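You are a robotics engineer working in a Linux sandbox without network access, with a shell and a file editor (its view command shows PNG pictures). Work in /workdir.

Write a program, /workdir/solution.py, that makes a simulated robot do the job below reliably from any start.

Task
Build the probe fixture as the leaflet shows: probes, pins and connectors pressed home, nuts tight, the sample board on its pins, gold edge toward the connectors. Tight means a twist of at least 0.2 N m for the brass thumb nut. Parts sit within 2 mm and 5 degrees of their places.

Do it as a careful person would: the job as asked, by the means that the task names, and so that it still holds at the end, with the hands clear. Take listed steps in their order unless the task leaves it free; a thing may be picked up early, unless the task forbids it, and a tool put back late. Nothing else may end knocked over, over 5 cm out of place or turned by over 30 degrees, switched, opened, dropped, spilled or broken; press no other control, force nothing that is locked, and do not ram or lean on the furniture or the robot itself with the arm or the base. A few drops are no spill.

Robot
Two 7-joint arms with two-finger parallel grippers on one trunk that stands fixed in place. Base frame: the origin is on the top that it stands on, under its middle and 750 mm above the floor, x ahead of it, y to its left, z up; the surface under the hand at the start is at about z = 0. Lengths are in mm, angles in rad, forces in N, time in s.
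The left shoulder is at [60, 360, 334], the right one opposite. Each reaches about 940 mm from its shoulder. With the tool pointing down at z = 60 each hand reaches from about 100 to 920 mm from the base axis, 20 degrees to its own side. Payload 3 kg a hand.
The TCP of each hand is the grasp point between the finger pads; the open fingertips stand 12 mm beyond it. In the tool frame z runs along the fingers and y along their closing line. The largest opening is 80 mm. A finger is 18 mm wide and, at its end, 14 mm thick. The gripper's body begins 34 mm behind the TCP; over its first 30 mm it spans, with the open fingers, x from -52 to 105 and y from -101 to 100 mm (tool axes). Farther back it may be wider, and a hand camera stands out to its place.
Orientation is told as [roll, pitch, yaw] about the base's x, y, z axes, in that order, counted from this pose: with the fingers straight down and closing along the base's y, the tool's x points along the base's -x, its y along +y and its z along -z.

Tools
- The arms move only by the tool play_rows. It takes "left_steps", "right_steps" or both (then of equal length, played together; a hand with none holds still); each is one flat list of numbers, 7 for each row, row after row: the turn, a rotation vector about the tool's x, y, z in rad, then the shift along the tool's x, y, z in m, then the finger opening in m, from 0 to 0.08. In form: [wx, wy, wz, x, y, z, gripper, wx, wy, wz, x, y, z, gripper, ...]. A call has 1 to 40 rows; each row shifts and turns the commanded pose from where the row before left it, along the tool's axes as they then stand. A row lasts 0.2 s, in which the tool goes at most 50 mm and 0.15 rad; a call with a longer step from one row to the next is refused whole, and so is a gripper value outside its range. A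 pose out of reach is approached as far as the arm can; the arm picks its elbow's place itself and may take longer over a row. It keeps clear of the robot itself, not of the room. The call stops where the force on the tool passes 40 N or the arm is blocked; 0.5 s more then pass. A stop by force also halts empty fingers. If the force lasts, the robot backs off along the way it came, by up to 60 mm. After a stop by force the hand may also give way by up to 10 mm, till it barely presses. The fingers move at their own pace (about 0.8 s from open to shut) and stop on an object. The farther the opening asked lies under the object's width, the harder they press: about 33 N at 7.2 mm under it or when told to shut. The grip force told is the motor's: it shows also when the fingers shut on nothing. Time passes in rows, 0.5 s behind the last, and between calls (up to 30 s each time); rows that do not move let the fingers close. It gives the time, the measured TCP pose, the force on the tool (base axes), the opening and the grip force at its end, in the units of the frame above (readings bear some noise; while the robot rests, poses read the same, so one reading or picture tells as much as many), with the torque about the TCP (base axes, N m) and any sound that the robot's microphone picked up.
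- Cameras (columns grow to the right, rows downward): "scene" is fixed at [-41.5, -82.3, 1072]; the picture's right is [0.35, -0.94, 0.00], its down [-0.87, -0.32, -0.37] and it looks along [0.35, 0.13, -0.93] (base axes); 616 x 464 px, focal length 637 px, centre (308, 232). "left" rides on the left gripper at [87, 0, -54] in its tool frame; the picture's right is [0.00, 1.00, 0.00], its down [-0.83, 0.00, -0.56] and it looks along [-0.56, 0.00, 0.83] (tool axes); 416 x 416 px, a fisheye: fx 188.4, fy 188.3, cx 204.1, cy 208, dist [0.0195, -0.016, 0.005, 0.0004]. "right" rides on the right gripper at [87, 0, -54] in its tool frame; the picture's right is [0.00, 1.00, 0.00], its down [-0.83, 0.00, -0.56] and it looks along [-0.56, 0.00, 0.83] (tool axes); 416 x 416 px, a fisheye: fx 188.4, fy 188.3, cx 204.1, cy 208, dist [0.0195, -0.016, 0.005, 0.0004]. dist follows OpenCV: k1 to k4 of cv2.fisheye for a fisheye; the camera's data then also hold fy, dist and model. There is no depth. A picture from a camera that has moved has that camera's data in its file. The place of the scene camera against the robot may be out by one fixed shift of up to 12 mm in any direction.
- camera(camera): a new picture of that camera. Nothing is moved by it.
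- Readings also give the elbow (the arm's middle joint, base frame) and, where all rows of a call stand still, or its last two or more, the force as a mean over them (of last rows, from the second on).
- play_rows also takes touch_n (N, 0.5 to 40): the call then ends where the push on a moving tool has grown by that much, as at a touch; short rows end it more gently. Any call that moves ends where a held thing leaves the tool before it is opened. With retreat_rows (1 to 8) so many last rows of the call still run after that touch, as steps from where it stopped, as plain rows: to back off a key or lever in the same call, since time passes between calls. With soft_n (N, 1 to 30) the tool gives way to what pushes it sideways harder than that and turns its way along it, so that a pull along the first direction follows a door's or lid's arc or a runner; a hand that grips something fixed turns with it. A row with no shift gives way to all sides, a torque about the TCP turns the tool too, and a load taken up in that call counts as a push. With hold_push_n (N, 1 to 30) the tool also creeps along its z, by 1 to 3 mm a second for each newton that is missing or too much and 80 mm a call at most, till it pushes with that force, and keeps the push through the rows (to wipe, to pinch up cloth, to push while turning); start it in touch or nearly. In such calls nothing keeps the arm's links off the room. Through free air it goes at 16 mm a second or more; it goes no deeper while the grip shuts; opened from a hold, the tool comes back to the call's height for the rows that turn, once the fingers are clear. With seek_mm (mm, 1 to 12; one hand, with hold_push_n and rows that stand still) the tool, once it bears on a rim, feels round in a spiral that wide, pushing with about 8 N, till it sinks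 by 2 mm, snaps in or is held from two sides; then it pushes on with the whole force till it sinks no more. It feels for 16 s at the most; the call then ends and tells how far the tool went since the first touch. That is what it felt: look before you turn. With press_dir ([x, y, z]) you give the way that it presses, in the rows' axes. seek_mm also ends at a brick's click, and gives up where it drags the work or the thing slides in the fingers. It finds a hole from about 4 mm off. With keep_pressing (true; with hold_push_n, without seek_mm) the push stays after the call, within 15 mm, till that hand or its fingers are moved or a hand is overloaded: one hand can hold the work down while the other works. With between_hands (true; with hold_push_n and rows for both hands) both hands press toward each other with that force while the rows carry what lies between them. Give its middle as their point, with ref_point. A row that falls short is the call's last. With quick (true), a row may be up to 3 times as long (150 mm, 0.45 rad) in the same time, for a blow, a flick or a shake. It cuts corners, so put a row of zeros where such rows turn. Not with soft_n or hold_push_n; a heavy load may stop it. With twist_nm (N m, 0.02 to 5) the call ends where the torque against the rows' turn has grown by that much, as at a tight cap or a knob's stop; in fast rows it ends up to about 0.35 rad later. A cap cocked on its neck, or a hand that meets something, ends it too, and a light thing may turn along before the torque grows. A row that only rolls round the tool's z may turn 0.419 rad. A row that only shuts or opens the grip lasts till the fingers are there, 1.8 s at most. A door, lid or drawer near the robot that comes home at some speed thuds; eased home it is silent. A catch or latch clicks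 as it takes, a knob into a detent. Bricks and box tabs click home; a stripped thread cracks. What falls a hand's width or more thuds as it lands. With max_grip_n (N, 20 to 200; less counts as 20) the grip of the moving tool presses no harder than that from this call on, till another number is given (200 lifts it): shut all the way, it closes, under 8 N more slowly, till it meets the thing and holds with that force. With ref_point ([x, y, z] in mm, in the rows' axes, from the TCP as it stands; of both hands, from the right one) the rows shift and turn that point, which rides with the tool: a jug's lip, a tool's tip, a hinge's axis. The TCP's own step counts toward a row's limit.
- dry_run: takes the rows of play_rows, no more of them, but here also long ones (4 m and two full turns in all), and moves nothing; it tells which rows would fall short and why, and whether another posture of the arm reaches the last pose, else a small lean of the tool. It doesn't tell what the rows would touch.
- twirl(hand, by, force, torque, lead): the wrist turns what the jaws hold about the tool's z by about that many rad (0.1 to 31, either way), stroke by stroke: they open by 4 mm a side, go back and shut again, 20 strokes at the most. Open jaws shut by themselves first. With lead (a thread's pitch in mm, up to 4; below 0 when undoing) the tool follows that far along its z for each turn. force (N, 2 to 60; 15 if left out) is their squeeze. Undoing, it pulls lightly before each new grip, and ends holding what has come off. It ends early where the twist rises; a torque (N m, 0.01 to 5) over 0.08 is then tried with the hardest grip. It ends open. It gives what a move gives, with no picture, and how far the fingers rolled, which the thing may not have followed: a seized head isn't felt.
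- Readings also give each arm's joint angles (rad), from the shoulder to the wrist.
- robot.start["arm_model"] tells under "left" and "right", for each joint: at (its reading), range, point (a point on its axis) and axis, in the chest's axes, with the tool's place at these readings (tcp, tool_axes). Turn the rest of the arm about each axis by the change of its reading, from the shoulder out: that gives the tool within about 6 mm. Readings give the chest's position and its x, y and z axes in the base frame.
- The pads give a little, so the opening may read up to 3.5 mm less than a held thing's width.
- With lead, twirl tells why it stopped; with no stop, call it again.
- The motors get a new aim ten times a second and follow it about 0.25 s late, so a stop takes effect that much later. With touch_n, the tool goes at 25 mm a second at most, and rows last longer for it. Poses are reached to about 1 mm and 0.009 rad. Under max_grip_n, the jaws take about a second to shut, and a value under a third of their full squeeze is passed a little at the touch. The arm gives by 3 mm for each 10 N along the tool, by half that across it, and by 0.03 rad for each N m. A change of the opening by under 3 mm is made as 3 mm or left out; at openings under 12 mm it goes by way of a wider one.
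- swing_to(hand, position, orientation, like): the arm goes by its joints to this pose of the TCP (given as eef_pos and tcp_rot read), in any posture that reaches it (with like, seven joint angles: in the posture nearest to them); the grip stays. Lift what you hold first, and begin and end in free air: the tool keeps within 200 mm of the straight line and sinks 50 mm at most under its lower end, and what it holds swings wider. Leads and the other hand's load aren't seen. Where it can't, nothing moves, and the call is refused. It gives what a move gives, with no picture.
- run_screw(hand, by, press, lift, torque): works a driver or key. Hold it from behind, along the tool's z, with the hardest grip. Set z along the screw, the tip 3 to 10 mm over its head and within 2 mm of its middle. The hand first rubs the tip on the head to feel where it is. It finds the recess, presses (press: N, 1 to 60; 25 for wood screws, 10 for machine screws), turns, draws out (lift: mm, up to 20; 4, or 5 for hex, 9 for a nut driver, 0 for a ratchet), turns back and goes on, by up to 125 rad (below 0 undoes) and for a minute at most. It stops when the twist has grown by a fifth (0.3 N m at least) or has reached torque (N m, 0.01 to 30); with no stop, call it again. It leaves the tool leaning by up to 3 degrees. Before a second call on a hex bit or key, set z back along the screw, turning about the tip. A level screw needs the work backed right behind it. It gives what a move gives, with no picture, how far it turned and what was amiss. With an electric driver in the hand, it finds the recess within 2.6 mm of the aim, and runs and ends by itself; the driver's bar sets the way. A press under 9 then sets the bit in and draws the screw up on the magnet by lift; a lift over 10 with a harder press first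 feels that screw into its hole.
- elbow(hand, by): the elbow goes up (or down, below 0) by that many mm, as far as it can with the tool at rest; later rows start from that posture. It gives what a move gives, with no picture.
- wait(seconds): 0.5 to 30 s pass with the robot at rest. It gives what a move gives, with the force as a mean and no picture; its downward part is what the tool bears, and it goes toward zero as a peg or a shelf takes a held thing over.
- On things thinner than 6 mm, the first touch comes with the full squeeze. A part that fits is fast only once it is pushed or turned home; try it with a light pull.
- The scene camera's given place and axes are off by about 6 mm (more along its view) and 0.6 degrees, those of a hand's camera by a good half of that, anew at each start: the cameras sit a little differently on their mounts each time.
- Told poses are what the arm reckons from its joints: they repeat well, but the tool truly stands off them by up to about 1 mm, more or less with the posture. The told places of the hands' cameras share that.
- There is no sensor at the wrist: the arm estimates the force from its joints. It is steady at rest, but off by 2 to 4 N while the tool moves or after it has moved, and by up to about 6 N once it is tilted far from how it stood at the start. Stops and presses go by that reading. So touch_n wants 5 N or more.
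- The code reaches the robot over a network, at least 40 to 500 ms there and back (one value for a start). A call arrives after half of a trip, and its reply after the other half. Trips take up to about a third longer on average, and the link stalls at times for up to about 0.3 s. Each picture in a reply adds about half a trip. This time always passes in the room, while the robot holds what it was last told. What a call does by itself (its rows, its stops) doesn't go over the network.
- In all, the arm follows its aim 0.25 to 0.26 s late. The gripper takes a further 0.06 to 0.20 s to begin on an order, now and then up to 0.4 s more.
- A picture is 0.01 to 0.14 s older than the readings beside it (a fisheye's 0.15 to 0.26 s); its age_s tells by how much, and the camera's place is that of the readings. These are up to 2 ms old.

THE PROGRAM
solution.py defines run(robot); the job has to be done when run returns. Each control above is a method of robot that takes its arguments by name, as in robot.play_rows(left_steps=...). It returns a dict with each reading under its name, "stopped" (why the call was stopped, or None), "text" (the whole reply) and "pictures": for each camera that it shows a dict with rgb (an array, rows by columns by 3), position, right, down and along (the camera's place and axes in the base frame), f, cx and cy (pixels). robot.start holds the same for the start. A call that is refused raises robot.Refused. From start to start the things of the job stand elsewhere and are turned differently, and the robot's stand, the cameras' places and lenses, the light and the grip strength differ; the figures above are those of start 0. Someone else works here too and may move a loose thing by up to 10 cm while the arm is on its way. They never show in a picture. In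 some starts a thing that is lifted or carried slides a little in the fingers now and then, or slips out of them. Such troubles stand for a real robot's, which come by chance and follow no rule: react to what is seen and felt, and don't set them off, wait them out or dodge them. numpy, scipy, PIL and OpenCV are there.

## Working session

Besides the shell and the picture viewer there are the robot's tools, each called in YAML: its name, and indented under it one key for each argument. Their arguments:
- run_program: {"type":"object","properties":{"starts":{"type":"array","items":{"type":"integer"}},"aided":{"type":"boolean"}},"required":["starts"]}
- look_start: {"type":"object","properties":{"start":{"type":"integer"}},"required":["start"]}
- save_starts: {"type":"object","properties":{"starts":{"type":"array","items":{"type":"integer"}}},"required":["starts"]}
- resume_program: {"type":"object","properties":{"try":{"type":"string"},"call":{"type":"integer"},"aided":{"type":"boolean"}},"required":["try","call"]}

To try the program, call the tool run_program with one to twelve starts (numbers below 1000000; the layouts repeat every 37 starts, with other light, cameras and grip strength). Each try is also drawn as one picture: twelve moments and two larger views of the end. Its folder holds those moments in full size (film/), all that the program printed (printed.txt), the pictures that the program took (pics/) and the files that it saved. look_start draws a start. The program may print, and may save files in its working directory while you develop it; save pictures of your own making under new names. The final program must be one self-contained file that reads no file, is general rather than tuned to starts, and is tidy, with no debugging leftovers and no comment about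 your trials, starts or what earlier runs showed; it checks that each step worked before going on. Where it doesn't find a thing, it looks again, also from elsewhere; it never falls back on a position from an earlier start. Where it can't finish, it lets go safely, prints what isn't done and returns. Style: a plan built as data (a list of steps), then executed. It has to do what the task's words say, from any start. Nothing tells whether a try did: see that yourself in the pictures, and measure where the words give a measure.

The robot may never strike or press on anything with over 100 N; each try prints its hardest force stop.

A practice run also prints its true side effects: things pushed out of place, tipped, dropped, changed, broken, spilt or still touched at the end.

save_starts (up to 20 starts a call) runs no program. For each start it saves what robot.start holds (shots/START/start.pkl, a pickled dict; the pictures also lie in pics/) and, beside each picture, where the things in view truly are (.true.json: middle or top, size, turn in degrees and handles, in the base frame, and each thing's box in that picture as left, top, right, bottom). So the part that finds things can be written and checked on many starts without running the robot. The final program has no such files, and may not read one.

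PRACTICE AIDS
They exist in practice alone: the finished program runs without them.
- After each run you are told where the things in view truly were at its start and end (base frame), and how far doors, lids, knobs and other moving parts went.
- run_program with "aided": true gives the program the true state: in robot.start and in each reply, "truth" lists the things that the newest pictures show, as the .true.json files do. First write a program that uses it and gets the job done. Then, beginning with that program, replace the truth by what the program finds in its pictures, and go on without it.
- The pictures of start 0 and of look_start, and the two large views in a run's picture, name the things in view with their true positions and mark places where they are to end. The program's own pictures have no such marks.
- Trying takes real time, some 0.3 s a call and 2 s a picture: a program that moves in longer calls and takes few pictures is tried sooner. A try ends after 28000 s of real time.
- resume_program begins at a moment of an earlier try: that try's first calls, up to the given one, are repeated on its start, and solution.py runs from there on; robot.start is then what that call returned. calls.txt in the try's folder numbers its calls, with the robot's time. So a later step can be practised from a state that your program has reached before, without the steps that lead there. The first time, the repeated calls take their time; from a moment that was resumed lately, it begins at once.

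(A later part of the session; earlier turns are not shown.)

```bash
cd /workdir/w; cat src/40_view.py src/50_match.py
```

```text
# ---------------------------------------------------------------- pictures

def pick_up(image, pixels):
    """The image's values at fractional pixel places; zero outside it."""
    flat = np.float32(pixels).reshape(-1, 2)
    padded = np.vstack([flat, np.zeros((1024 - len(flat) % 1024, 2), np.float32)]).reshape(-1, 1024, 2)
    values = cv2.remap(image, padded, None, cv2.INTER_LINEAR)
    return values.reshape(-1, *image.shape[2:])[:len(flat)].reshape(pixels.shape[:-1] + image.shape[2:])


def blur(image, width):
    return cv2.GaussianBlur(image, (0, 0), width)


@lru_cache(None)
def pixel_grid(height, width):
    return np.float32(np.dstack(np.meshgrid(np.arange(width), np.arange(height))))


class View:
    """One picture of a hand's fisheye camera, with the place that it was taken from."""

    def __init__(self, picture, eye, white=(190, 190, 190)):
        self.eye, self.rgb, self.white = eye, np.float32(picture["rgb"]), np.float32(white)
        self.focal = np.float32([picture["f"], picture["fy"]])
        self.centre = np.float32([picture["cx"], picture["cy"]])
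        self.dist = [float(k) for k in picture["dist"]]
        self.pixels = pixel_grid(*self.rgb.shape[:2])
        self.clear = np.float32(length(self.pixels - self.centre) < 0.485 * self.rgb.shape[1])
        self.bare = self

    def project(self, points):
        q = (np.float32(points) - np.float32(self.eye.p)) @ np.float32(self.eye.R)
        across = np.hypot(q[..., 0], q[..., 1]) + 1e-6
        angle = np.arctan2(across, q[..., 2])
        square, (k1, k2, k3, k4) = angle * angle, self.dist
        bent = angle * (1 + square * (k1 + square * (k2 + square * (k3 + square * k4))))
        return q[..., :2] * (bent / across)[..., None] * self.focal + self.centre

    def rays(self, pixels):
        flat = (pixels - self.centre) / self.focal
        angle = bent = length(flat)[..., None]
        for _ in range(3):
            angle = bent / (1 + sum(k * angle ** (2 * i + 2) for i, k in enumerate(self.dist)))
        return np.concatenate([unit(flat) * np.sin(angle), np.cos(angle)], -1) @ self.eye.R.T

    def cover(self, shape, pose, grow=1.5):
        """Leaves out the part of the picture that this shape hides; the whole is kept as bare."""
        self.bare = copy(self)
        coarse = self.pixels[1::3, 1::3]
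        inward = pose.inverse()
        far = inward(self.eye.p + 1000 * self.rays(coarse.reshape(-1, 2)))
        free = np.isinf(shape.entries(inward(self.eye.p), far, grow)).all(1).reshape(coarse.shape[:2])
        self.clear = self.clear * (cv2.resize(np.float32(free), self.clear.shape[::-1]) > 0.7)

    def sees(self, points):
        return pick_up(self.clear, self.project(points)) > 0.99

    @lru_cache(24)
    def lines(self, width):
        """The direction of the local edge, as a doubled angle; of length one on a clear edge."""
        if width:
            return blur(self.lines(0), width)
        log = np.log(self.rgb + 10)
        gx, gy = (cv2.Scharr(log, -1, *d, scale=1 / 32) for d in ((1, 0), (0, 1)))
        xx, yy, xy = (cv2.transform(square, np.full((1, 3), 1 / 3)) for square in (gx * gx, gy * gy, gx * gy))
        return np.dstack([xx - yy, 2 * xy]) / (xx + yy + FAINT_EDGE ** 2)[..., None]

    @lru_cache(1)
    def busy(self, width):
        """How rich in edges each pixel's surroundings are."""
        return blur(cv2.magnitude(*cv2.split(self.lines(1.0))), width)

    @lru_cache(36)
    def colour(self, name, width):
        """How well each pixel has the named colour, from zero to one."""
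        if width:
            return blur(self.colour(name, 0), width)
        red, blue, red_leeway, blue_leeway, least, most = COLOURS[name]
        r, g, b = cv2.split(np.log((self.rgb + 10) / (self.white + 10)))
        off = ((r - g - red) / red_leeway) ** 2 + ((b - g - blue) / blue_leeway) ** 2
        light = np.exp(10 * cv2.max(r, cv2.max(g, b)))
        shown = 1 / (1 + off * off * off + least ** 10 / light + light / most ** 10)
        return shown * self.gleam() if name == "gleam" else shown

    def gleam(self):
        """How far each pixel, or one close by, outshines its wider surroundings, from zero to one."""
        red = self.rgb[..., 0]
        rise = np.log((red + 10) / (np.float32(cv2.medianBlur(np.uint8(red), 51)) + 10))
        return np.tanh((cv2.dilate(np.maximum(rise, 0), np.ones((5, 5))) / 0.2) ** 2)


@dataclass(eq=False)
class Thing:
    shape: Shape
    pose: Pose
    kind: Kind = None
    stance: Stance = None
    score: float = 1.0
    seat: Pose = None

    @property
    def middle(self):
        return self.pose(self.shape.middle)

    def gap(self, points):
        return self.shape.gap(self.pose.inverse()(points))


def unhidden(view, points, things):
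    """Which points the view shows, with these things in the way."""
    seen = view.sees(points)
    ways = unit(points - view.eye.p)
    for thing in things:
        near = seen & (length(np.cross(ways, thing.middle - view.eye.p)) < thing.shape.radius)
        if near.any():
            inward = thing.pose.inverse()
            seen[near] = (thing.shape.entries(inward(view.eye.p), inward(points[near]), -0.4) >= 1).all(1)
    return seen


def trace(view, shape, pose, others=()):
    """The visible edge points of a placed shape, their pixels, the normals there and their edges' numbers."""
    points, directions, facing = shape.outline(pose.inverse()(view.eye.p)[None])
    points, directions = pose(points[facing]), directions[facing] @ pose.R.T
    pixels = view.project(points)
    along = view.project(points + directions) - pixels
    scale = view.focal[0] / length(points - view.eye.p)
    keep = unhidden(view, points, [Thing(shape, pose), *others]) & (length(along) > 0.25 * scale)
    return points[keep], pixels[keep], unit(along[keep])[:, ::-1] * [-1, 1], shape.groups[facing[0]][keep]


def edge_offsets(view, pixels, normals, window):
    """How far along each normal the picture's edge lies, and how clear it is there."""
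    places = np.arange(-int(5 * window) - 2, int(5 * window) + 3) / 2
    profile = pick_up(view.rgb, pixels[:, None] + places[:, None] * normals[:, None])
    change = profile[:, 2:] - profile[:, :-2]
    slope = length(change)
    clearness = np.tanh(slope / (length(profile[:, 1:-1]) + 20) / (2 * FAINT_EDGE))
    left, middle, right = slope[:, :-2], slope[:, 1:-1], slope[:, 2:]
    merit = ((middle >= left) & (middle > right)) * (clearness * slope ** 0.3)[:, 1:-1]
    best = np.argmax(merit * np.exp(-0.5 * (places[2:-2] / window) ** 2), 1)
    at = np.arange(len(best)), best
    nudge = 0.25 * (right - left)[at] / (2 * middle - left - right + 1e-6)[at]
    offsets = places[2:-2][best] + np.clip(nudge, -0.5, 0.5)
    lines = pick_up(view.lines(0), pixels + offsets[:, None] * normals)
    return offsets, np.clip(agreement(lines, normals), 0, 1) * (merit[at] > 0)


def agreement(lines, normals):
    nx, ny = normals[..., 0], normals[..., 1]
    return lines[..., 0] * (nx * nx - ny * ny) + lines[..., 1] * 2 * nx * ny


def fit(shape, pose, views, doubt, others=(), axes=np.eye(3), pivot=None):
    """Moves a pose till the shape's edges lie on those of the views.

    doubt tells how far it may be off: three turns about the pivot and three shifts, in the given axes.
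    """
    pivot = pose(shape.middle) if pivot is None else pivot
    doubt, moved = np.array(doubt, float), np.zeros(6)
    for window in (2.5, 1.8, 1.2, 0.9, 0.9):
        normal, target = np.eye(6), -moved
        for view in views:
            points, pixels, normals, _ = trace(view, shape, pose, others)
            if len(points) < 4:
                continue
            offsets, clearness = edge_offsets(view, pixels, normals, window)
            pull = ((view.project(points[:, None] + np.eye(3) / 2) - pixels[:, None]) * normals[:, None]).sum(-1) * 2
            slopes = np.hstack([np.cross(points - pivot, pull) @ axes, pull @ axes]) * doubt
            weights = clearness / (1 + (offsets / (0.6 * window)) ** 2) / window ** 2
            normal = normal + slopes.T @ (slopes * weights[:, None])
            target = target + slopes.T @ (offsets * weights)
        step = np.linalg.solve(normal, target)
        moved += step
        vector, shift = (step * doubt).reshape(2, 3) @ axes.T
        pose, pivot = pose.turned(vector, pivot) + shift, pivot + shift
    return pose


def weighted(views, middles):
    """Each view with the numbers of the places that it is among the nearest to, and its weight for them."""
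    ranges = np.zeros((len(views), len(middles)), np.float32)
    for view, row in zip(views, ranges):
        row += length(middles - view.eye.p)
        near = np.flatnonzero(row < 400)
        row[near] *= np.where(view.sees(middles[near]), 1, 3)
    least = ranges.min(0)
    for view, row in zip(views, ranges):
        weight = (least / row) ** 2
        near = np.flatnonzero(weight > 0.4)
        for start in range(0, len(near), 2000):
            yield view, near[start:start + 2000], weight[near[start:start + 2000]]


def colour_share(shape, R, middles, views, width, count=20):
    """For many poses at once: how much of the shape's colours the views show there."""
    shares = 1.0
    for name in dict.fromkeys(shape.tints):
        spots = shape.spots[shape.tints == name] - np.float32(shape.middle)
        spots = spots[np.linspace(0, len(spots) - 1, min(len(spots), count)).astype(int)]
        sums = np.zeros((2, len(R)))
        for view, at, weight in weighted(views, middles):
            pixels = view.project(spots @ np.float32(R[at]).transpose(0, 2, 1) + middles[at, None])
            seen = pick_up(view.clear, pixels)
            sums[:, at] += weight * np.array([pick_up(view.colour(name, width), pixels) * seen, 0.8 * seen + 0.2]).sum(2)
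        shares = shares * (sums[0] / sums[1] + (0 if name == shape.solids[0].colour else 0.7))
    return shares


def edge_share(shape, R, middles, views, width, count):
    """For many poses at once: how well about so many points of the shape's edges match the views."""
    sums = np.zeros((2, len(R)))
    for view, at, weight in weighted(views, middles):
        axes = np.float32(R[at]).transpose(0, 2, 1)
        origin = np.float32(middles[at] - R[at] @ shape.middle)[:, None]
        eyes = ((np.float32(view.eye.p) - origin) @ np.float32(R[at]))[:, 0]
        points, directions, facing = shape.outline(eyes, 1 + len(shape.edges) // count)
        pixels = view.project(points @ axes + origin)
        along = unit(view.project((points + directions) @ axes + origin) - pixels)
        seen = facing * pick_up(view.clear, pixels)
        agreed = -agreement(pick_up(view.lines(width), pixels), along)
        sums[:, at] += weight * np.array([agreed * seen, 0.8 * seen + 0.2 * facing]).sum(2)
    return sums[0] / (sums[1] + 1e-6) + 0.1


def match(thing, views, others=()):
    """How well a placed thing explains the views, from zero to one. A missing edge or colour weighs heavily."""
    shape, pose = thing.shape, thing.pose
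    edges, colours, most = np.zeros((2, shape.groups[-1] + 1)), {}, 0
    for view in views:
        weight = (100 / length(view.eye.p - thing.middle)) ** 2
        _, pixels, normals, groups = trace(view, shape, pose, others)
        offsets, clearness = edge_offsets(view, pixels, normals, 1.0)
        np.add.at(edges[0], groups, weight * clearness * np.exp(-0.7 * offsets ** 2))
        np.add.at(edges[1], groups, weight)
        most = max(most, len(groups) / len(shape.edges))
        tints, fronts = shape.tints_seen(pose.inverse()(view.eye.p))
        spots, seen = pose(shape.spots), unhidden(view, pose(fronts), others)
        for name in set(tints[seen]) - {""}:
            pixels = view.project(spots[seen & (tints == name)])
            telling = np.where(pick_up(view.rgb, pixels).max(1) > GLARE, 0.1, 1)
            shown = pick_up(view.colour(name, 0), pixels)
            colours[name] = colours.get(name, 0) + weight * np.array([shown @ telling, telling.sum()])
    if not colours or not edges.any():
        return 0.0
    shares = [(np.sqrt(got * total).sum() / total.sum()) ** 2 for got, total in (edges, np.transpose(list(colours.values())))]
    return np.prod(shares) * min(1, most / 0.15) / thing.kind.shown


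def calibrate(pictures):
    """From pictures of an open hand: its camera's place in the tool frame, and the gripper's colour."""
    view = View({**pictures[0], "rgb": np.median([picture["rgb"] for picture in pictures], 0)}, MOUNT)
    shifts = np.array(list(product(np.arange(-10, 10.1, 1.0), repeat=3)))
    tried = PADS, np.tile(np.eye(3), (len(shifts), 1, 1)), PADS.middle + shifts, [view], 1.0
    rough = Pose(p=shifts[np.argmax(edge_share(*tried, 100) * colour_share(*tried))])
    pads = fit(PADS, rough, [view], [0.004] * 3 + [3] * 3, pivot=MOUNT.p)
    return pads.inverse() @ MOUNT, pick_up(blur(view.rgb, 5), view.project(np.array([22, 0, -52])))


# ---------------------------------------------------------------- finding things

SURE = 0.41


def nearest(views, point, count=4):
    """The views that show a point best."""
    ranked = sorted((view for view in views if view.sees(point)), key=lambda view: length(view.eye.p - point))
    return [view for view in ranked[:count] if length(view.eye.p - point) < 2.4 * length(ranked[0].eye.p - point)]


def best_apart(scores, points, apart, count):
    """The numbers of the best scores whose points lie apart."""
    chosen, scores = [], scores.copy()
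    while len(chosen) < count and len(scores) and scores.max() > 0:
        chosen.append(scores.argmax())
        scores[length(points - points[chosen[-1]]) < apart] = 0
    return chosen


def seen_from_all(views, points, image_of):
    """The mean, over the nearest views, of what a map made from each view shows at the points."""
    sums = np.zeros((2, len(points)))
    for view, at, weight in weighted(views, points):
        pixels = view.project(points[at])
        sums[:, at] += weight * pick_up(view.clear, pixels) * np.array([pick_up(image_of(view), pixels), 1 + 0 * at])
    return sums[0] / (sums[1] + 0.05)


def promising(shape, middles, views, others):
    """The free places where the views show the shape's main colour and some edges; lone patches first."""
    reach, tint = min(12, round(np.sort(shape.halves[0])[1] / 3, 1)), shape.solids[0].colour
    merit = seen_from_all(views, middles, lambda view: view.colour(tint, reach))
    merit *= np.tanh(8 * seen_from_all(views, middles, lambda view: view.busy(2.5 * reach)))
    middles, merit = middles[merit > 0.12], merit[merit > 0.12]
    if shape.radius < 50 and len(middles):
        merit *= 1.1 - seen_from_all(views, middles, lambda view: view.colour(tint, 12))
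    middles = middles[np.argsort(-merit)]
    for other in others:
        near = np.flatnonzero(length(middles - other.middle) < other.shape.radius + 4)
        middles = np.delete(middles, near[other.gap(middles[near]) < 2], 0)
    return middles[:8000 if tint in ("grey", "steel") else 1200]


def polish(shape, stance, R, middles, views, step):
    """Improves rough poses by trying many around each of them, in ever smaller steps."""
    free = np.array([stance.lean, stance.lean, stance.period > 0, 1, 1, 1.5 * (stance.level is None)])
    trials = np.random.default_rng(0).normal(size=(int(20 * free.sum()), 6)) * free
    trials[0] = 0
    for size in step * np.array([0.8, 0.55, 0.35, 0.2]):
        tried_R = turn(trials[:, :3] * size / shape.radius) @ R[:, None]
        tried_middles = middles[:, None] + trials[:, 3:] * size
        tried = shape, tried_R.reshape(-1, 3, 3), tried_middles.reshape(-1, 3), views, round(1 + size) / 2
        best = np.arange(len(R)), (edge_share(*tried, 130) * colour_share(*tried)).reshape(len(R), -1).argmax(1)
        R, middles = tried_R[best], tried_middles[best]
    return [Pose(axes, middle - axes @ shape.middle) for axes, middle in zip(R, middles)]


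def settle(thing, views, others, shift=3.0):
    """Fits a resting thing to the views, and scores it anew. A tipped thing loses by reaching into others."""
    lean, rise = 0.1 * thing.stance.lean, shift if thing.stance.level is None else 0.7
    thing.pose = fit(thing.shape, thing.pose, views, [lean, lean, 0.2, shift, shift, rise], others)
    thing.score = match(thing, views, others)
    for other in others:
        if thing.pose.R[2, 2] < 0.9 and length(other.middle - thing.middle) < other.shape.radius + thing.shape.radius:
            thing.score *= np.exp(-6 * (other.gap(thing.pose(thing.shape.cloud)) < -1.5).mean())
    return thing


def straighten(thing):
    """Lays a thing that is nearly level quite level. A round one is turned so that its y axis is level."""
    pose, axis = thing.pose, thing.pose.R[:, 2]
    if thing.kind.round and abs(axis[2]) < 0.999:
        level = unit(np.cross(Z, axis))
        pose = Pose(np.array([np.cross(level, axis), level, axis]).T, pose.p)
    tilt = min((tilt_of(way) for way in (*pose.R.T, *-pose.R.T) if way[2] > 0.5), key=length)
    thing.pose = pose.turned(-tilt, thing.middle) if length(tilt) * thing.shape.radius < 1.6 else pose
    return thing


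def search(kind, stance, count, views, area, levels, others):
    """Candidates for a kind of thing in one stance, in an area (least and most x, then y), at about these levels."""
    whole = stance.shape or kind.shape
    shape = whole.from_above(stance.axes)
    step = float(np.clip(shape.radius / 9, 2.5, 7))
    lift = -((whole.cloud - shape.middle) @ stance.axes.T)[:, 2].min()
    heights = lift + np.array(levels if stance.level is None else [stance.level])
    middles = np.array(list(product(spread(*area[:2], step), spread(*area[2:], step), heights)))
    yaws = spread(-stance.period / 2, stance.period / 2, 1.8 * step / shape.radius)
    middles = promising(shape, middles, views, others)
    if not len(middles):
        return []
    R, middles = np.tile(turn(yaws[:, None] * Z) @ stance.axes, (len(middles), 1, 1)), np.repeat(middles, len(yaws), 0)
    width = round(step) / 2
    if len(R) > 5000:
        rough = (colour_share(shape, R, middles, views, width, 8) if shape.radius > 50
                 else edge_share(shape, R, middles, views, width, 24))
        kept = np.argsort(-rough)[:5000]
        R, middles = R[kept], middles[kept]
    scores = colour_share(shape, R, middles, views, width) * edge_share(shape, R, middles, views, width, 100)
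    keys = np.hstack([middles * [1, 1, 0.3], R[:, :, 0] * shape.radius / 2, R[:, :, 2] * shape.radius / 2])
    best = best_apart(scores, keys, 3.5 * step, 2 * count + (2 if shape.radius > 50 else 12))
    poses = polish(shape, stance, R[best], middles[best], views, step) if best else []
    if abs(stance.axes[2, 2]) < 0.1:
        poses += [pose.turned(np.pi * Z, pose(shape.middle)) for pose in poses[:2 * count]]
    things = [Thing(whole, pose, kind, stance) for pose in poses]
    return [settle(thing, nearest(views, thing.middle), others) for thing in things]


def overlap(one, other):
    """Whether two things claim the same space."""
    if length(one.middle - other.middle) > one.shape.radius + other.shape.radius:
        return False
    return any((b.gap(a.pose(a.shape.core)) < 0).mean() > 0.2 for a, b in ((one, other), (other, one)))


def certain(thing, views):
    """Whether a thing matches well, and was seen twice from near enough for its size."""
    ranges = np.array([length(view.eye.p - thing.middle) for view in views if view.sees(thing.middle)]) - 1.5 * thing.shape.radius
    return thing.score >= SURE and (ranges < 170).any() and (ranges < 235).sum() >= 2


def either_way_up(thing, views, others):
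    """A nut on its head has the outline of an upright one: it is taken as such if that matches nearly as well."""
    if thing.shape is not NUT or thing.pose.R[2, 2] < 0.9:
        return thing
    over = settle(replace(thing, pose=thing.pose.turned(np.pi * Y, thing.middle)), nearest(views, thing.middle), others)
    return replace(over, score=thing.score) if over.score > 0.7 * thing.score else thing


def find(kind, count, views, area, levels, others, stances, plausible):
    """Plausible things of a kind, best first. Later stances are tried only while fewer than count are certain."""
    candidates, best = [], []
    for stance in stances:
        sure = [thing for thing in best if certain(thing, views)]
        if len(sure) >= count:
            break
        candidates += filter(plausible, search(kind, stance, count - len(sure), views, area, levels, [*others, *sure]))
        best = []
        for thing in sorted(candidates, key=lambda thing: -thing.score):
            believable = thing.score >= thing.stance.least
            if believable and len(best) < count + 2 and not any(overlap(thing, other) for other in [*best, *others]):
                best.append(thing)
    return sorted((either_way_up(thing, views, others) for thing in best), key=lambda thing: not certain(thing, views))


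def find_bulky(views, area):
    """Points on what else stands on the table: dark bins, which are tall, and cloth."""
    xs, ys = spread(*area[:2], 8), spread(*area[2:], 8)
    grid = np.array(list(product(xs, ys, [40.0])))
    dark, cloth = (seen_from_all(views, grid, lambda view: view.colour(name, 0)) for name in ("black", "cloth"))
    taken = cv2.morphologyEx(np.uint8(dark + cloth > 0.55).reshape(len(xs), -1), cv2.MORPH_OPEN, np.ones((6, 6)))
    count, labels = cv2.connectedComponents(taken)
    patches = [labels.ravel() == label for label in range(1, count)]
    return np.vstack([np.zeros((0, 3))] + [grid[patch] + rise * Z for patch in patches
                                           for rise in ((5, 40, 75) if dark[patch].mean() > 0.2 else (5,))])
```

```bash
cd /workdir/w; cat src/80_bench.py
```

```text
# ---------------------------------------------------------------- keeping track of the table

TABLE = 30, 540, -540, 660


class Unfinished(Exception):
    """The job can't be finished."""


def assembly(parts):
    """The base with these parts seated on it, as one kind of thing. Where the plate is on, that is its main body."""
    parts = sorted(parts, key=lambda part: part.kind.name != "plate")
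    solids = [solid._replace(middle=part.seat(solid.middle)) for part in parts for solid in part.shape.solids]
    first = sum(part.kind.name == "plate" for part in parts)
    return replace(KINDS["base"], shape=Shape(*solids[:first], *BASE.solids, *solids[first:], step=4), shown=1 - len(parts) / 60)


class Bench:
    """The arms and what is known of the things before them. A thing with a score of zero is lost."""

    def __init__(self, robot):
        self.arms, self.refused = [Arm(robot, "right"), Arm(robot, "left")], robot.Refused
        self.things, self.trusted, self.bulky = [], [], np.zeros((0, 3))

    def known(self, name=None, but=None):
        adrift = not any(t.score > 0 and t.kind.name == "base" for t in self.things)
        return [t for t in self.things
                if t.score > 0 and not (t.seat and adrift) and t is not but and name in (None, t.kind.name)]

    @property
    def base(self):
        return self.known("base")[0]

    def surroundings(self, place, but=None):
        carried = [arm.held for arm in self.arms]
        return Surroundings(place, [thing for thing in self.known(but=but) if thing not in carried], self.bulky)

    def path(self, arm, target, lowest=CARRY):
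        """The lowest route to the target that keeps the hand and its load off the leaflet."""
        points = hand(80, 80).cloud[::12]
        if arm.held:
            points = np.vstack([points, arm.grip.pose.inverse()(arm.held.shape.cloud[::5])])
        for height in (lowest, lowest + 60, lowest + 140):
            route = arm.route(target, height)
            if all(leaflet.gap(pose(points)).min() > 15 for leaflet in self.known("leaflet") for pose in route):
                break
        return [*route, *[target + rise * Z for rise in (60, 40, 20) if target.p[2] + rise < height], target, target]

    def park(self, arm, lowest=CARRY):
        if not arm.resting:
            for on_the_spot in (True, False):
                if arm.reaches(self.path(arm, arm.rest, lowest)):
                    break
                arm.unwind(on_the_spot)
            arm.play(self.path(arm, arm.rest, lowest))

    def try_travel(self, arm, target, onward=(), alone=True):
        """Takes the arm to the target, if it reaches that and the poses that follow. If not, the last is shunned.

        Beside anything bulky the hand feels its way down.
        """
        for other in self.arms:
            if alone and other is not arm:
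                self.park(other)
        if abs(arm.joints[2]) > 0.6:
            arm.unwind()
        path = self.path(arm, target)
        arm.shunned.append([target, *onward][-1])
        if not arm.reaches([*path, *onward]):
            return False
        above = target + (CARRY - target.p[2]) * Z
        wary = target.p[2] < CARRY - 10 and any(length((self.bulky - target.p)[:, :2]) < 150)
        arm.play(self.path(arm, above) if wary else path)
        if wary and arm.go(target, step=20, touch_n=12)[0]:
            arm.go(above)
            return False
        arm.shunned.pop()
        return True

    def forget_failures(self):
        for arm in self.arms:
            arm.shunned.clear()

    def travel(self, arm, target, onward=(), alone=True):
        if not self.try_travel(arm, target, onward, alone):
            raise Mishap(f"the {arm.side} arm doesn't reach the place in that posture")

    def look_at(self, point, earlier=()):
        """A list with a close view of a point, from a side that the earlier views leave out, if a hand gets there."""
        near, options = self.surroundings(point + 60 * Z), []
        lowest = 92 if all(self.known(name) for name in ("base", "plate", "board")) else 145
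        for yaw, pitch, far in product(np.arange(12) * np.pi / 6, (0, 0.35), (90, 130, 180)):
            R = tool_axes(yaw, pitch)
            pose = Pose(R, point - R @ [58 - 0.53 * far, 0, far])
            cost = far / 30 + pitch + near.cramp(hand(80, 80), pose + -20 * Z) + TOO_HARD * (pose.p[2] < lowest)
            cost += sum(5 * np.exp(-length(pose(MOUNT.p) - view.eye.p) / 50) for view in earlier)
            for arm in self.arms:
                effort = length(pose.p - arm.aim.p) / 300 + 0.5 * abs(arm.bearing(pose)[1] - arm.bearing(arm.aim)[1])
                options.append((cost + effort + arm.strain(pose) + 100 * bool(arm.held), arm, pose))
        for _, arm, pose in sorted(options, key=lambda option: option[0])[:8]:
            arm.opening = 0 if arm.held else 80
            if self.try_travel(arm, pose):
                return [arm.look()]
        return []

    def sweep(self, shift=0):
        """Views of the whole table, taken with the free hands."""
        views = []
        for arm in [arm for arm in self.arms if not arm.held]:
            shots, arm.opening = [], 80
            for i, y in enumerate(np.arange(590, 140, -110) if arm.sign > 0 else np.arange(-510, 160, 110)):
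                if self.try_travel(arm, Pose(tool_axes(0, 0.2), (315 + 90 * ((i + shift) % 2), y, CARRY))):
                    shots.append(arm.shoot())
            if arm.white is None:
                arm.mount, arm.white = calibrate([picture for picture, _, _ in shots])
            views += [arm.view(*shot) for shot in shots]
        return views

    def missing(self, kind):
        return kind.count - len(self.known(kind.name))

    def note(self, thing):
        thing.kind = KINDS[thing.kind.name]
        thing.shape = LEAFLET_STAND if thing.kind.name == "leaflet" else thing.kind.shape
        self.things.append(straighten(thing))

    def locate(self, kinds, views, area, levels):
        """Notes the missing things of these kinds that the views show: first those that are easy to tell."""
        for kind, tray in product(kinds, self.known("tray")):
            for place in kind.racks:
                thing = Thing(kind.shape, tray.pose @ Pose(p=place), kind, Stance(np.eye(3), 0, 0, place[2]))
                if self.missing(kind) and not any(overlap(thing, other) for other in self.known()):
                    if settle(thing, nearest(views, thing.middle), self.known(), 1.0).score > 0.22:
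                        self.note(thing)
        examined = []
        for stances in (slice(1), slice(None)):
            doubtful = []
            for kind in kinds:
                where = (400, 640, -400, 400) if kind.name == "leaflet" else area
                for thing in find(kind, self.missing(kind), views, where, levels, self.known(), kind.stances[stances],
                                  self.plausible):
                    if self.missing(kind) and (certain(thing, views) or kind.name == "leaflet"):
                        self.note(thing)
                    elif not any(other.kind is kind and overlap(thing, other) for other in examined):
                        doubtful.append(thing)
            for thing in sorted(doubtful, key=lambda thing: -thing.score):
                if self.missing(thing.kind) and not any(overlap(thing, other) for other in self.known()):
                    examined.append(thing)
                    self.look_closer(thing, views)

    def plausible(self, thing):
        """Whether the thing is clear of the robot's trunk and of the table, and has something to rest on."""
        cloud = thing.pose(thing.shape.cloud)
        if any(any(length(arm.columns - thing.middle[:2]) < (120, 75)) for arm in self.arms) or cloud[:, 2].min() < -5:
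            return False
        return (cloud[:, 2].min() < 5 or thing.kind.name in LARGE or any(other.gap(cloud).min() < 4 for other in self.known())
                or any(length(self.bulky - thing.middle) < 30))

    def look_closer(self, thing, views):
        """Notes a doubtful thing as two closer views show it, if they do."""
        count = len(views)
        for _ in range(2):
            views += self.look_at(thing.middle, views)
        area, level = around(thing.middle, 25), thing.shape.lowest(thing.pose)
        found = find(thing.kind, len(views) > count, views, area, [level], self.known(), thing.kind.stances, self.plausible)
        if found:
            self.note(found[0])

    def hunt(self, kind, place):
        """Looks for one more thing of a kind, near a place and then ever farther from it."""
        place, views, missing = np.array([*place[:2], 20]), [], self.missing(kind)
        levels = (12, 45, 80) if kind.name in LARGE else (4, 37, 70)[:2 + any(t.seat for t in self.known("plate"))]
        for reach, ring, count in ((50, 0, 2), (170, 90, 4), (330, 220, 6), (1200, 0, 0)):
            for angle in np.arange(count) * 2 * np.pi / max(1, count):
                spot = place + ring * np.array([np.cos(angle), np.sin(angle), 0])
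                views += self.look_at(np.clip(spot, (130, -480, 0), (460, 600, 50)), views)
            views += [] if count else self.sweep(1)
            area = np.clip(around(place, reach), np.repeat(TABLE[::2], 2), np.repeat(TABLE[1::2], 2))
            if views:
                self.locate([kind], views, area, levels)
            if self.missing(kind) < missing:
                return
        raise Unfinished(f"the {kind.name} wasn't found")

    def survey(self):
        for arm in self.arms:
            self.park(arm, lowest=340)
        views = self.sweep()
        self.bulky = find_bulky(views, (90, 620, -700, 800))
        self.locate([KINDS[name] for name in LARGE], views, TABLE, [17])
        if not self.known("base"):
            self.hunt(KINDS["base"], (300, 100))
        area = TABLE
        for tray in self.known("tray"):
            area = np.clip(around(tray.middle, 260), (70, 70, -700, -700), (540, 540, 700, 700))
            for x, y in ((-55, 10), (-55, 90), (55, 90), (55, 10)):
                views += self.look_at(tray.pose((x, y, 15)), views)
        self.locate([kind for kind in KINDS.values() if kind.name not in LARGE], views, area, [5])
        for kind in KINDS.values():
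            while kind.grips and self.missing(kind):
                self.hunt(kind, self.known("tray")[0].pose((0, 70, 0)) if self.known("tray") else (350, -100))

    def find_lost(self):
        """Looks again for whatever seems no longer to be where it was. What is there after all is trusted for a while."""
        self.trusted = []
        for thing in sorted((t for t in self.things if t.score == 0), key=lambda thing: thing.kind.name != "base"):
            self.hunt(assembly([t for t in self.things if t.seat]) if thing.kind.name == "base" else thing.kind, thing.middle)
            self.things.remove(thing)
            self.trusted += [found for found in self.known(thing.kind.name) if length(found.middle - thing.middle) < 4]
            self.move_base(self.base.pose)

    def move_base(self, pose):
        self.base.pose = pose
        for thing in self.things:
            if thing.seat:
                thing.pose = pose @ thing.seat

    def check_base(self, view, but=None):
        """Fits the base to a new view."""
        cover = [plate for plate in self.known("plate", but) if plate.seat]
        kind, others = assembly(cover), [t for t in self.known(but=self.base) if t not in cover]
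        level = Pose(turn(self.base.pose.yaw * Z), self.base.pose.p * [1, 1, 0])
        tried = []
        for step in (0, 3, 8):
            rough = polish(kind.shape, FLAT, level.R[None], level(kind.shape.middle)[None], [view], step)[0] if step else level
            pose = fit(kind.shape, rough, [view], [0, 0, 0.02, 2, 2, 0.4], others)
            tried.append((match(Thing(kind.shape, pose, kind), [view], others), pose))
            if tried[-1][0] > SURE:
                break
        score, pose = max(tried, key=lambda trial: trial[0])
        if score > 0.2:
            self.move_base(pose)
        elif self.base not in self.trusted and unhidden(view, level(kind.shape.core), others).mean() > 0.4:
            self.base.score = 0
            raise Mishap("the base doesn't seem to be where it was")
```

```bash
cd /workdir/w; cat src/60_arm.py src/70_plan.py
```

```text
# ---------------------------------------------------------------- the arms

CARRY, ROLL = 160, 0.41

# Outer points of the hand and the wrist, and how far each must stay from the other arm's column and from the mast.
BULGES = np.array([(0, 100, -70), (0, -100, -70), (105, 0, -70), (0, 0, -207)])
BULGE_ROOM = np.array([(122, 68), (122, 68), (122, 68), (194, 98)])


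class Mishap(Exception):
    """Something went otherwise than planned; the step can be tried again."""


class Arm:
    """One arm: where it is and where it is told to be, what it holds, and its camera."""

    def __init__(self, robot, side):
        self.robot, self.side, self.sign = robot, side, 1 if side == "left" else -1
        self.shoulder = np.add(robot.start["arm_model"][side]["point"][0], robot.start["chest position"])
        self.rest = Pose(tool_axes(0), self.shoulder + [200, 380 * self.sign, 6])
        self.columns = np.array([self.shoulder[:2] * [1, -1] - [14, 0], [self.shoulder[0] - 100, 0]])
        self.read(robot.start)
        self.aim, self.opening = self.pose, 80
        self.mount, self.white = MOUNT, None
        self.held, self.grip = None, None
        self.shunned = []

    def read(self, reply):
        roll, pitch, yaw = reply[f"{self.side}_tcp_rot"]
        self.pose = Pose(tool_axes(yaw, pitch, roll), reply[f"{self.side}_eef_pos"])
        self.gap, self.joints = reply[f"{self.side}_opening"], reply[f"{self.side}_joint angles"]

    @property
    def resting(self):
        return length(self.aim.p - self.rest.p) < 10

    def bearing(self, pose):
        """The tool's tilt, its yaw without the tilt, and how far that yaw is from the middle of the wrist's range."""
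        tilt = tilt_of(-pose.R[:, 2])
        x, y, _ = pose.p - self.shoulder
        middle = np.arctan2(y, x) - self.sign * np.pi / 4
        twist = wrap(Pose(turn(-tilt) @ pose.R).yaw + np.pi - middle)
        return tilt, middle + twist, twist

    def strain(self, pose):
        """How hard it is to come down to a pose: near zero at ease, large at a limit of the joints."""
        tilt, _, twist = self.bearing(pose)
        down = pose.R[:, 2]
        wrists = pose.p + np.linspace(0, max(0, CARRY - pose.p[2]), 4)[:, None] * Z - 207 * down - self.shoulder
        spans = np.hypot(wrists @ down, length(np.cross(wrists, down)) - 88)
        room = length(pose(BULGES)[:, None, :2] - self.columns) - BULGE_ROOM
        excess = [(220 - spans.min()) / 8, (spans.max() - 675) / 12, (abs(twist) - 2.1) / 0.2, (20 - room.min()) / 6,
                  (-self.sign * pose.p[1] - 300) / 25]
        failed = sum(np.exp(-(length(pose.p - other.p) / 35) ** 2 - (angle_between(pose, other) / 0.45) ** 2)
                     for other in self.shunned)
        return np.exp(np.minimum(excess, 9)).sum() + 10 * failed + 0.1 * abs(twist)

    def route(self, target, height):
        """Poses that lead up, across and over the target, around the shoulder and within the wrist's range."""
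        ends = []
        for pose in (self.aim, target):
            tilt, yaw, _ = self.bearing(pose)
            ends.append([*pose.p[:2] - self.shoulder[:2], max(pose.p[2], height), yaw, *tilt])
        ends = np.array(ends)
        change = ends[1] - ends[0]
        closest = 300 if self.held and self.held.kind.name in LARGE else min(330, *length(ends[:, :2]))
        count = int(max(length(change[:3]) / 44, (abs(change[3]) + length(change[4:])) / 0.14)) + 2
        between = np.linspace(*ends, count)
        between[:, :2] *= np.maximum(1, closest / length(between[:, :2]))[:, None]
        return [Pose(turn(tilt) @ tool_axes(yaw), self.shoulder * [1, 1, 0] + [x, y, z])
                for x, y, z, yaw, *tilt in (ends[0], *between, ends[1])]

    def rows(self, poses, step, swing):
        """Rows that lead through the poses, none longer than step and swing. A mere roll may be as long as ROLL."""
        rows = []
        for start, end in zip([self.aim, *poses], poses):
            vector, shift = turn_of(start.R.T @ end.R), start.R.T @ (end.p - start.p)
            rolls = length(shift) < 0.9 and length(vector[:2]) < min(0.045, 0.2 * length(vector))
            count = int(max(length(shift) / step, length(vector) / max(swing, ROLL * rolls))) + 1
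            rows += [[*vector / count, *turn(-vector * i / count) @ shift / count / 1000, self.opening / 1000]
                     for i in range(count)]
        return np.array(rows)

    def steps(self, rows):
        return {f"{self.side}_steps": rows.ravel().tolist()}

    def reaches(self, poses):
        rows = self.rows(poses[:-1][::1 + len(poses) // 12] + poses[-1:], 200, 1.5)
        return "fall short" not in self.robot.dry_run(**self.steps(rows))["text"]

    def play(self, poses, step=46, strict=True, **options):
        """Leads the tool through the poses. Tells whether one of the options stopped it, and what was heard.

        If strict, it is a Mishap to fall short or to be stopped otherwise.
        """
        rows, end = self.rows(poses, step, 0.145), poses[-1]
        for part in np.array_split(rows, (len(rows) + 39) // 40):
            reply = self.robot.play_rows(**self.steps(part), **options)
            self.read(reply)
            short = "out of reach" in reply["text"]
            if reply["stopped"] or short:
                break
        if reply["stopped"] or short or "hold_push_n" in options:
            self.aim = self.pose
        elif length(end.p - self.aim.p) > 25:
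            self.aim = end.turned(beyond(turn_of(self.pose.R @ end.R.T), 0.012), end.p) + beyond(self.pose.p - end.p, 0.8)
        else:
            self.aim = end
        if self.held:
            self.held.pose = self.pose @ self.grip.pose.inverse()
            if self.gap < self.grip.width / 2:
                thing, self.held = self.held, None
                thing.score = 0
                raise Mishap(f"the {thing.kind.name} slipped out of the fingers")
        if strict and (short or (reply["stopped"] and not options)):
            self.shunned.append(end)
            raise Mishap(f"the {self.side} arm {'fell short' if short else 'was stopped on its way'}")
        return bool(reply["stopped"]), reply["text"]

    def unwind(self, on_the_spot=True):
        """Rises, since a swing dips, and swings the elbow back over the line from the shoulder to the hand.

        If it can't rise or is not to stay on the spot, it swings out into free air.
        """
        height = CARRY + 60 * np.clip(abs(self.joints[2]) - 0.6, 0, 1.5)
        self.play([self.aim + max(0, height - self.aim.p[2]) * Z], strict=False)
        target = self.aim if on_the_spot and self.aim.p[2] > CARRY - 5 else Pose(tool_axes(0), (340, 100 * self.sign, 300))
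        _, yaw, twist = self.bearing(target)
        like = np.array(self.joints) * [0, 1, 0, 1, 1, 1, 0]
        like[[0, 6]] = self.sign * np.array([twist - yaw, twist]) - np.pi / 4
        angles = Rotation.from_matrix(target.R @ tool_axes(0)).as_euler("xyz")
        try:
            reply = self.robot.swing_to(hand=self.side, position=target.p.tolist(), orientation=angles.tolist(),
                                        like=like.tolist())
        except self.robot.Refused:
            return
        self.read(reply)
        self.aim = self.pose if reply["stopped"] or length(self.pose.p - target.p) > 3 else target

    def go(self, target, **options):
        return self.play([target, target], **options)

    def open(self, opening):
        self.opening, self.held = min(80, opening), None
        self.play([self.aim], strict=False)

    def shut(self):
        self.opening = 0
        self.play([self.aim], strict=False)

    def shove(self, force, depth):
        """Pushes down by this depth with about this force. Tells what was heard.

        Under the load the arm gives way upward and, the more it is stretched, outward; the rows make up for both.
        """
        outward = (self.aim.p - self.shoulder) * [1, 1, 0]
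        give = 0.3 * force * (Z + unit(outward) * np.interp(length(outward), (240, 380), (0, 0.3)))
        poses = [self.aim + (-share * give - down * Z) for share, down in ((0.6, 0), (0.7, depth), (1.1, depth), (1.1, depth))]
        return self.play(poses, step=1.2, touch_n=force + 4)[1]

    def seek(self, force, width):
        """Feels round for a hole, pushing down. Tells what was heard."""
        return self.play([self.aim] * 8, hold_push_n=force, press_dir=(-self.aim.R[2]).tolist(), seek_mm=width)[1]

    def shoot(self):
        return self.robot.camera(camera=self.side)["pictures"][self.side], self.pose, round(self.gap)

    def view(self, picture, pose, gap):
        view = View(picture, pose @ self.mount, self.white)
        view.cover(hand(gap, gap), pose, grow=0.5)
        return view

    def look(self):
        return self.view(*self.shoot())


# ---------------------------------------------------------------- choosing grips

TOO_HARD = 25
FIXED = "base", "tray"

# One way to have a part in hand: the part's pose, and by how much the fingers open around it.
Hold = namedtuple("Hold", "cost arm grip pose play")


class Surroundings:
    """What stands near a place, as points, to tell how cramped the hand would be there."""

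    def __init__(self, place, things, bulky):
        groups = [(thing.pose(thing.shape.cloud), 1.3 if thing.kind.name in FIXED else 2.0 if thing.seat else 3.0, thing)
                  for thing in things if length(thing.middle - place) < thing.shape.radius + 300] + [(bulky, 8.0, None)]
        groups = [(points[(length((points - place)[:, :2]) < 260) & (points[:, 2] > place[2] - 70)], *rest)
                  for points, *rest in groups]
        self.points = np.vstack([points for points, _, _ in groups])
        self.owners = np.repeat(np.arange(len(groups)), [len(points) for points, _, _ in groups])
        self.margins, self.things = np.array([group[1] for group in groups]), [group[2] for group in groups]

    def costs(self, shape, tool):
        """For each neighbour, a cost that grows as the hand comes near it."""
        points = tool.inverse()(self.points)
        depth, across = points[:, 2], length(points[:, :2])
        near = (depth < 25) & (across < np.where(depth < -20, 135, 75))
        gaps = np.full(len(self.things), 100.0)
        np.minimum.at(gaps, self.owners[near], shape.gap(points[near]))
        costs = 4 * np.exp(-gaps / self.margins)
        costs[-1] = min(costs[-1], 6 + 2 * np.log1p(costs[-1]))
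        return costs

    def cramp(self, shape, tool):
        return self.costs(shape, tool).sum() + np.exp(min(9, -shape.lowest(tool) / 0.7))


def tilt_cost(tool):
    return 3 * max(0, 1 + tool.R[2, 2]) ** 0.5 + (TOO_HARD if tool.R[2, 2] > -0.6 else 0)


def holds(arms, grip, poses, surroundings, plays):
    """For each arm that can, the cheapest way to have a part in this grip at one of the poses."""
    best = {}
    for pose in poses:
        tool = pose @ grip.pose
        if tilt_cost(tool) > TOO_HARD:
            continue
        costs = {arm: arm.strain(tool) + tilt_cost(tool) + 0.3 * arm.resting for arm in arms}
        for rank, play in enumerate(plays):
            hopeful = [arm for arm in arms if costs[arm] + rank < (best[arm].cost if arm in best else TOO_HARD)]
            cramp = hopeful and surroundings.cramp(hand(grip.width, grip.width + play), tool)
            for arm in hopeful:
                if costs[arm] + rank + cramp < (best[arm].cost if arm in best else TOO_HARD):
                    best[arm] = Hold(costs[arm] + rank + cramp, arm, grip, pose, play)
    return list(best.values())


def snatch(arms, thing, surroundings):
    """The cheapest hold of any sort, straight or askew, by which a cramped part can at least be taken out."""
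    cloud, (long, *_, high) = thing.pose(thing.shape.cloud), thing.shape.halves[0]
    line = long * X if long > high else high * Z

    def hold(values):
        along, across, back, yaw, pitch, roll = values
        R = turn(yaw * Z) @ tool_axes(0, pitch, roll)
        point = thing.pose(thing.shape.middle + np.sin(along) * line)
        tool = Pose(R, point + R @ [7 * np.sin(across), 0, -2 - 5.5 * np.sin(back)])
        x, y, z = tool.inverse()(cloud).T
        between = y[(abs(x) < 11) & (z < 14)]
        tool, width = tool + R[:, 1] * (between.min() + between.max()) / 2, round(np.ptp(between)) + 1
        closing = abs(R[:, 1] @ thing.pose.R)
        skew = np.arccos(min(1, max(length(closing[:2]), closing[2]) if thing.kind.round else closing.max()))
        cost = (20 * skew ** 2 + np.sin(along) ** 2 + np.sin(across) ** 2 + np.sin(back) + width / 12 + tilt_cost(tool)
                + surroundings.cramp(hand(width - 4, width + 3), tool) + TOO_HARD * (width > 70))
        grip = Grip(thing.pose.inverse() @ tool, width, None)
        return min((Hold(cost + arm.strain(tool), arm, grip, thing.pose, 4) for arm in arms), key=lambda one: one.cost), values

    random = np.random.default_rng(0)
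    tried = [hold(random.normal(size=6) * [2, 2, 2, 9, 0.35, 0.15]) for _ in range(600)]
    for size in (0.4, 0.25, 0.15, 0.1, 0.05):
        tried = sorted(tried, key=lambda trial: trial[0].cost)[:12]
        tried += [hold(values + size * random.normal(size=6) * [2, 2, 2, 1, 0.6, 0.4]) for _, values in tried * 15]
    return min((one for one, _ in tried), key=lambda one: one.cost)


def clash(one, other, pose):
    """Whether two hands come too near, the other one at this pose in the frame of the one."""
    return any((a.gap(b_pose(b.cloud)) < np.where(b.cloud[:, 2] > -34.5, 0.5, 3)).any()
               for a, b, b_pose in ((one, other, pose), (other, one, pose.inverse())))


def meeting(giver, given, taker, taken, twins):
    """Where two arms can hold one part in these grips: the cost, the giver's pose, and the part's twin for the taker."""
    best = TOO_HARD, None, None
    giving, taking = hand(given.width, given.width + 7), hand(taken.width, taken.width + 10)
    for twin in twins:
        other = given.pose.inverse() @ twin @ taken.pose
        if any(clash(giving, taking, other + apart) for apart in (0, -25 * other.R[:, 2], -55 * other.R[:, 2], 25 * Z, 60 * Z)):
            continue
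        toward = unit(Z - other.R[:, 2]) * -giver.sign
        side = unit(np.cross(toward, X if abs(toward[0]) < 0.9 else Y))
        for swing, roll in product((0, 0.5, -0.5), np.arange(12) * np.pi / 6):
            R = turn(swing * Z) @ turn(roll * Y) @ np.array([side, toward, np.cross(side, toward)])
            tool = Pose(R, (350, 0, 260))
            cost = sum(arm.strain(pose) + 2 * (1 + pose.R[2, 2]) ** 2 for arm, pose in ((giver, tool), (taker, tool @ other)))
            best = min(best, (cost + abs(swing), tool, twin), key=lambda choice: choice[0])
    return best


# How a part gets to its seat: straight, through the other hand (with place and tool), or by way of a free spot.
Way = namedtuple("Way", "cost thing pick place tool twin", defaults=(None, None, None))


def best_way(arms, thing, seat, at_thing, at_seat, bound):
    """The cheapest way to bring a thing to the seat, if one costs less than the bound."""
    kind, best, picks, places = thing.kind, Way(bound, None, None), [], []
    here, there = ([pose @ twin for twin in kind.twins] for pose in (thing.pose, seat))
    for grip in kind.grips:
        if grip.cost + 1 > best.cost:
            break
        taken = holds(arms, grip, here, at_thing, (13, 7))
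        put = holds(arms, grip, there, at_seat, (7,)) if kind.goes_on_in(grip) else []
        picks, places = picks + taken, places + put
        for pick, place in product(taken, put):
            if pick.arm is place.arm and grip.cost + pick.cost + place.cost < best.cost:
                best = Way(grip.cost + pick.cost + place.cost, thing, pick, place)
    pairs = [(4 + pick.cost + pick.grip.cost + place.cost + place.grip.cost, pick, place)
             for pick, place in product(picks, places) if pick.arm is not place.arm and kind.shape.radius < 50]
    for cost, pick, place in sorted(pairs, key=lambda pair: pair[0])[:1500]:
        if cost + 1 > best.cost:
            break
        extra, tool, twin = meeting(pick.arm, pick.grip, place.arm, place.grip, kind.twins[::3] if kind.round else kind.twins)
        if tool and cost + extra < best.cost:
            best = Way(cost + extra, thing, pick, place, tool, twin)
    for pick in picks:
        if 15 + pick.cost + pick.grip.cost < best.cost:
            best = Way(15 + pick.cost + pick.grip.cost, thing, pick)
    if best.cost > 20 and kind.shape.radius < 50:
        pick = snatch(arms, thing, at_thing)
        best = min(best, Way(17 + pick.cost, thing, pick), key=lambda way: way.cost)
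    return best
```

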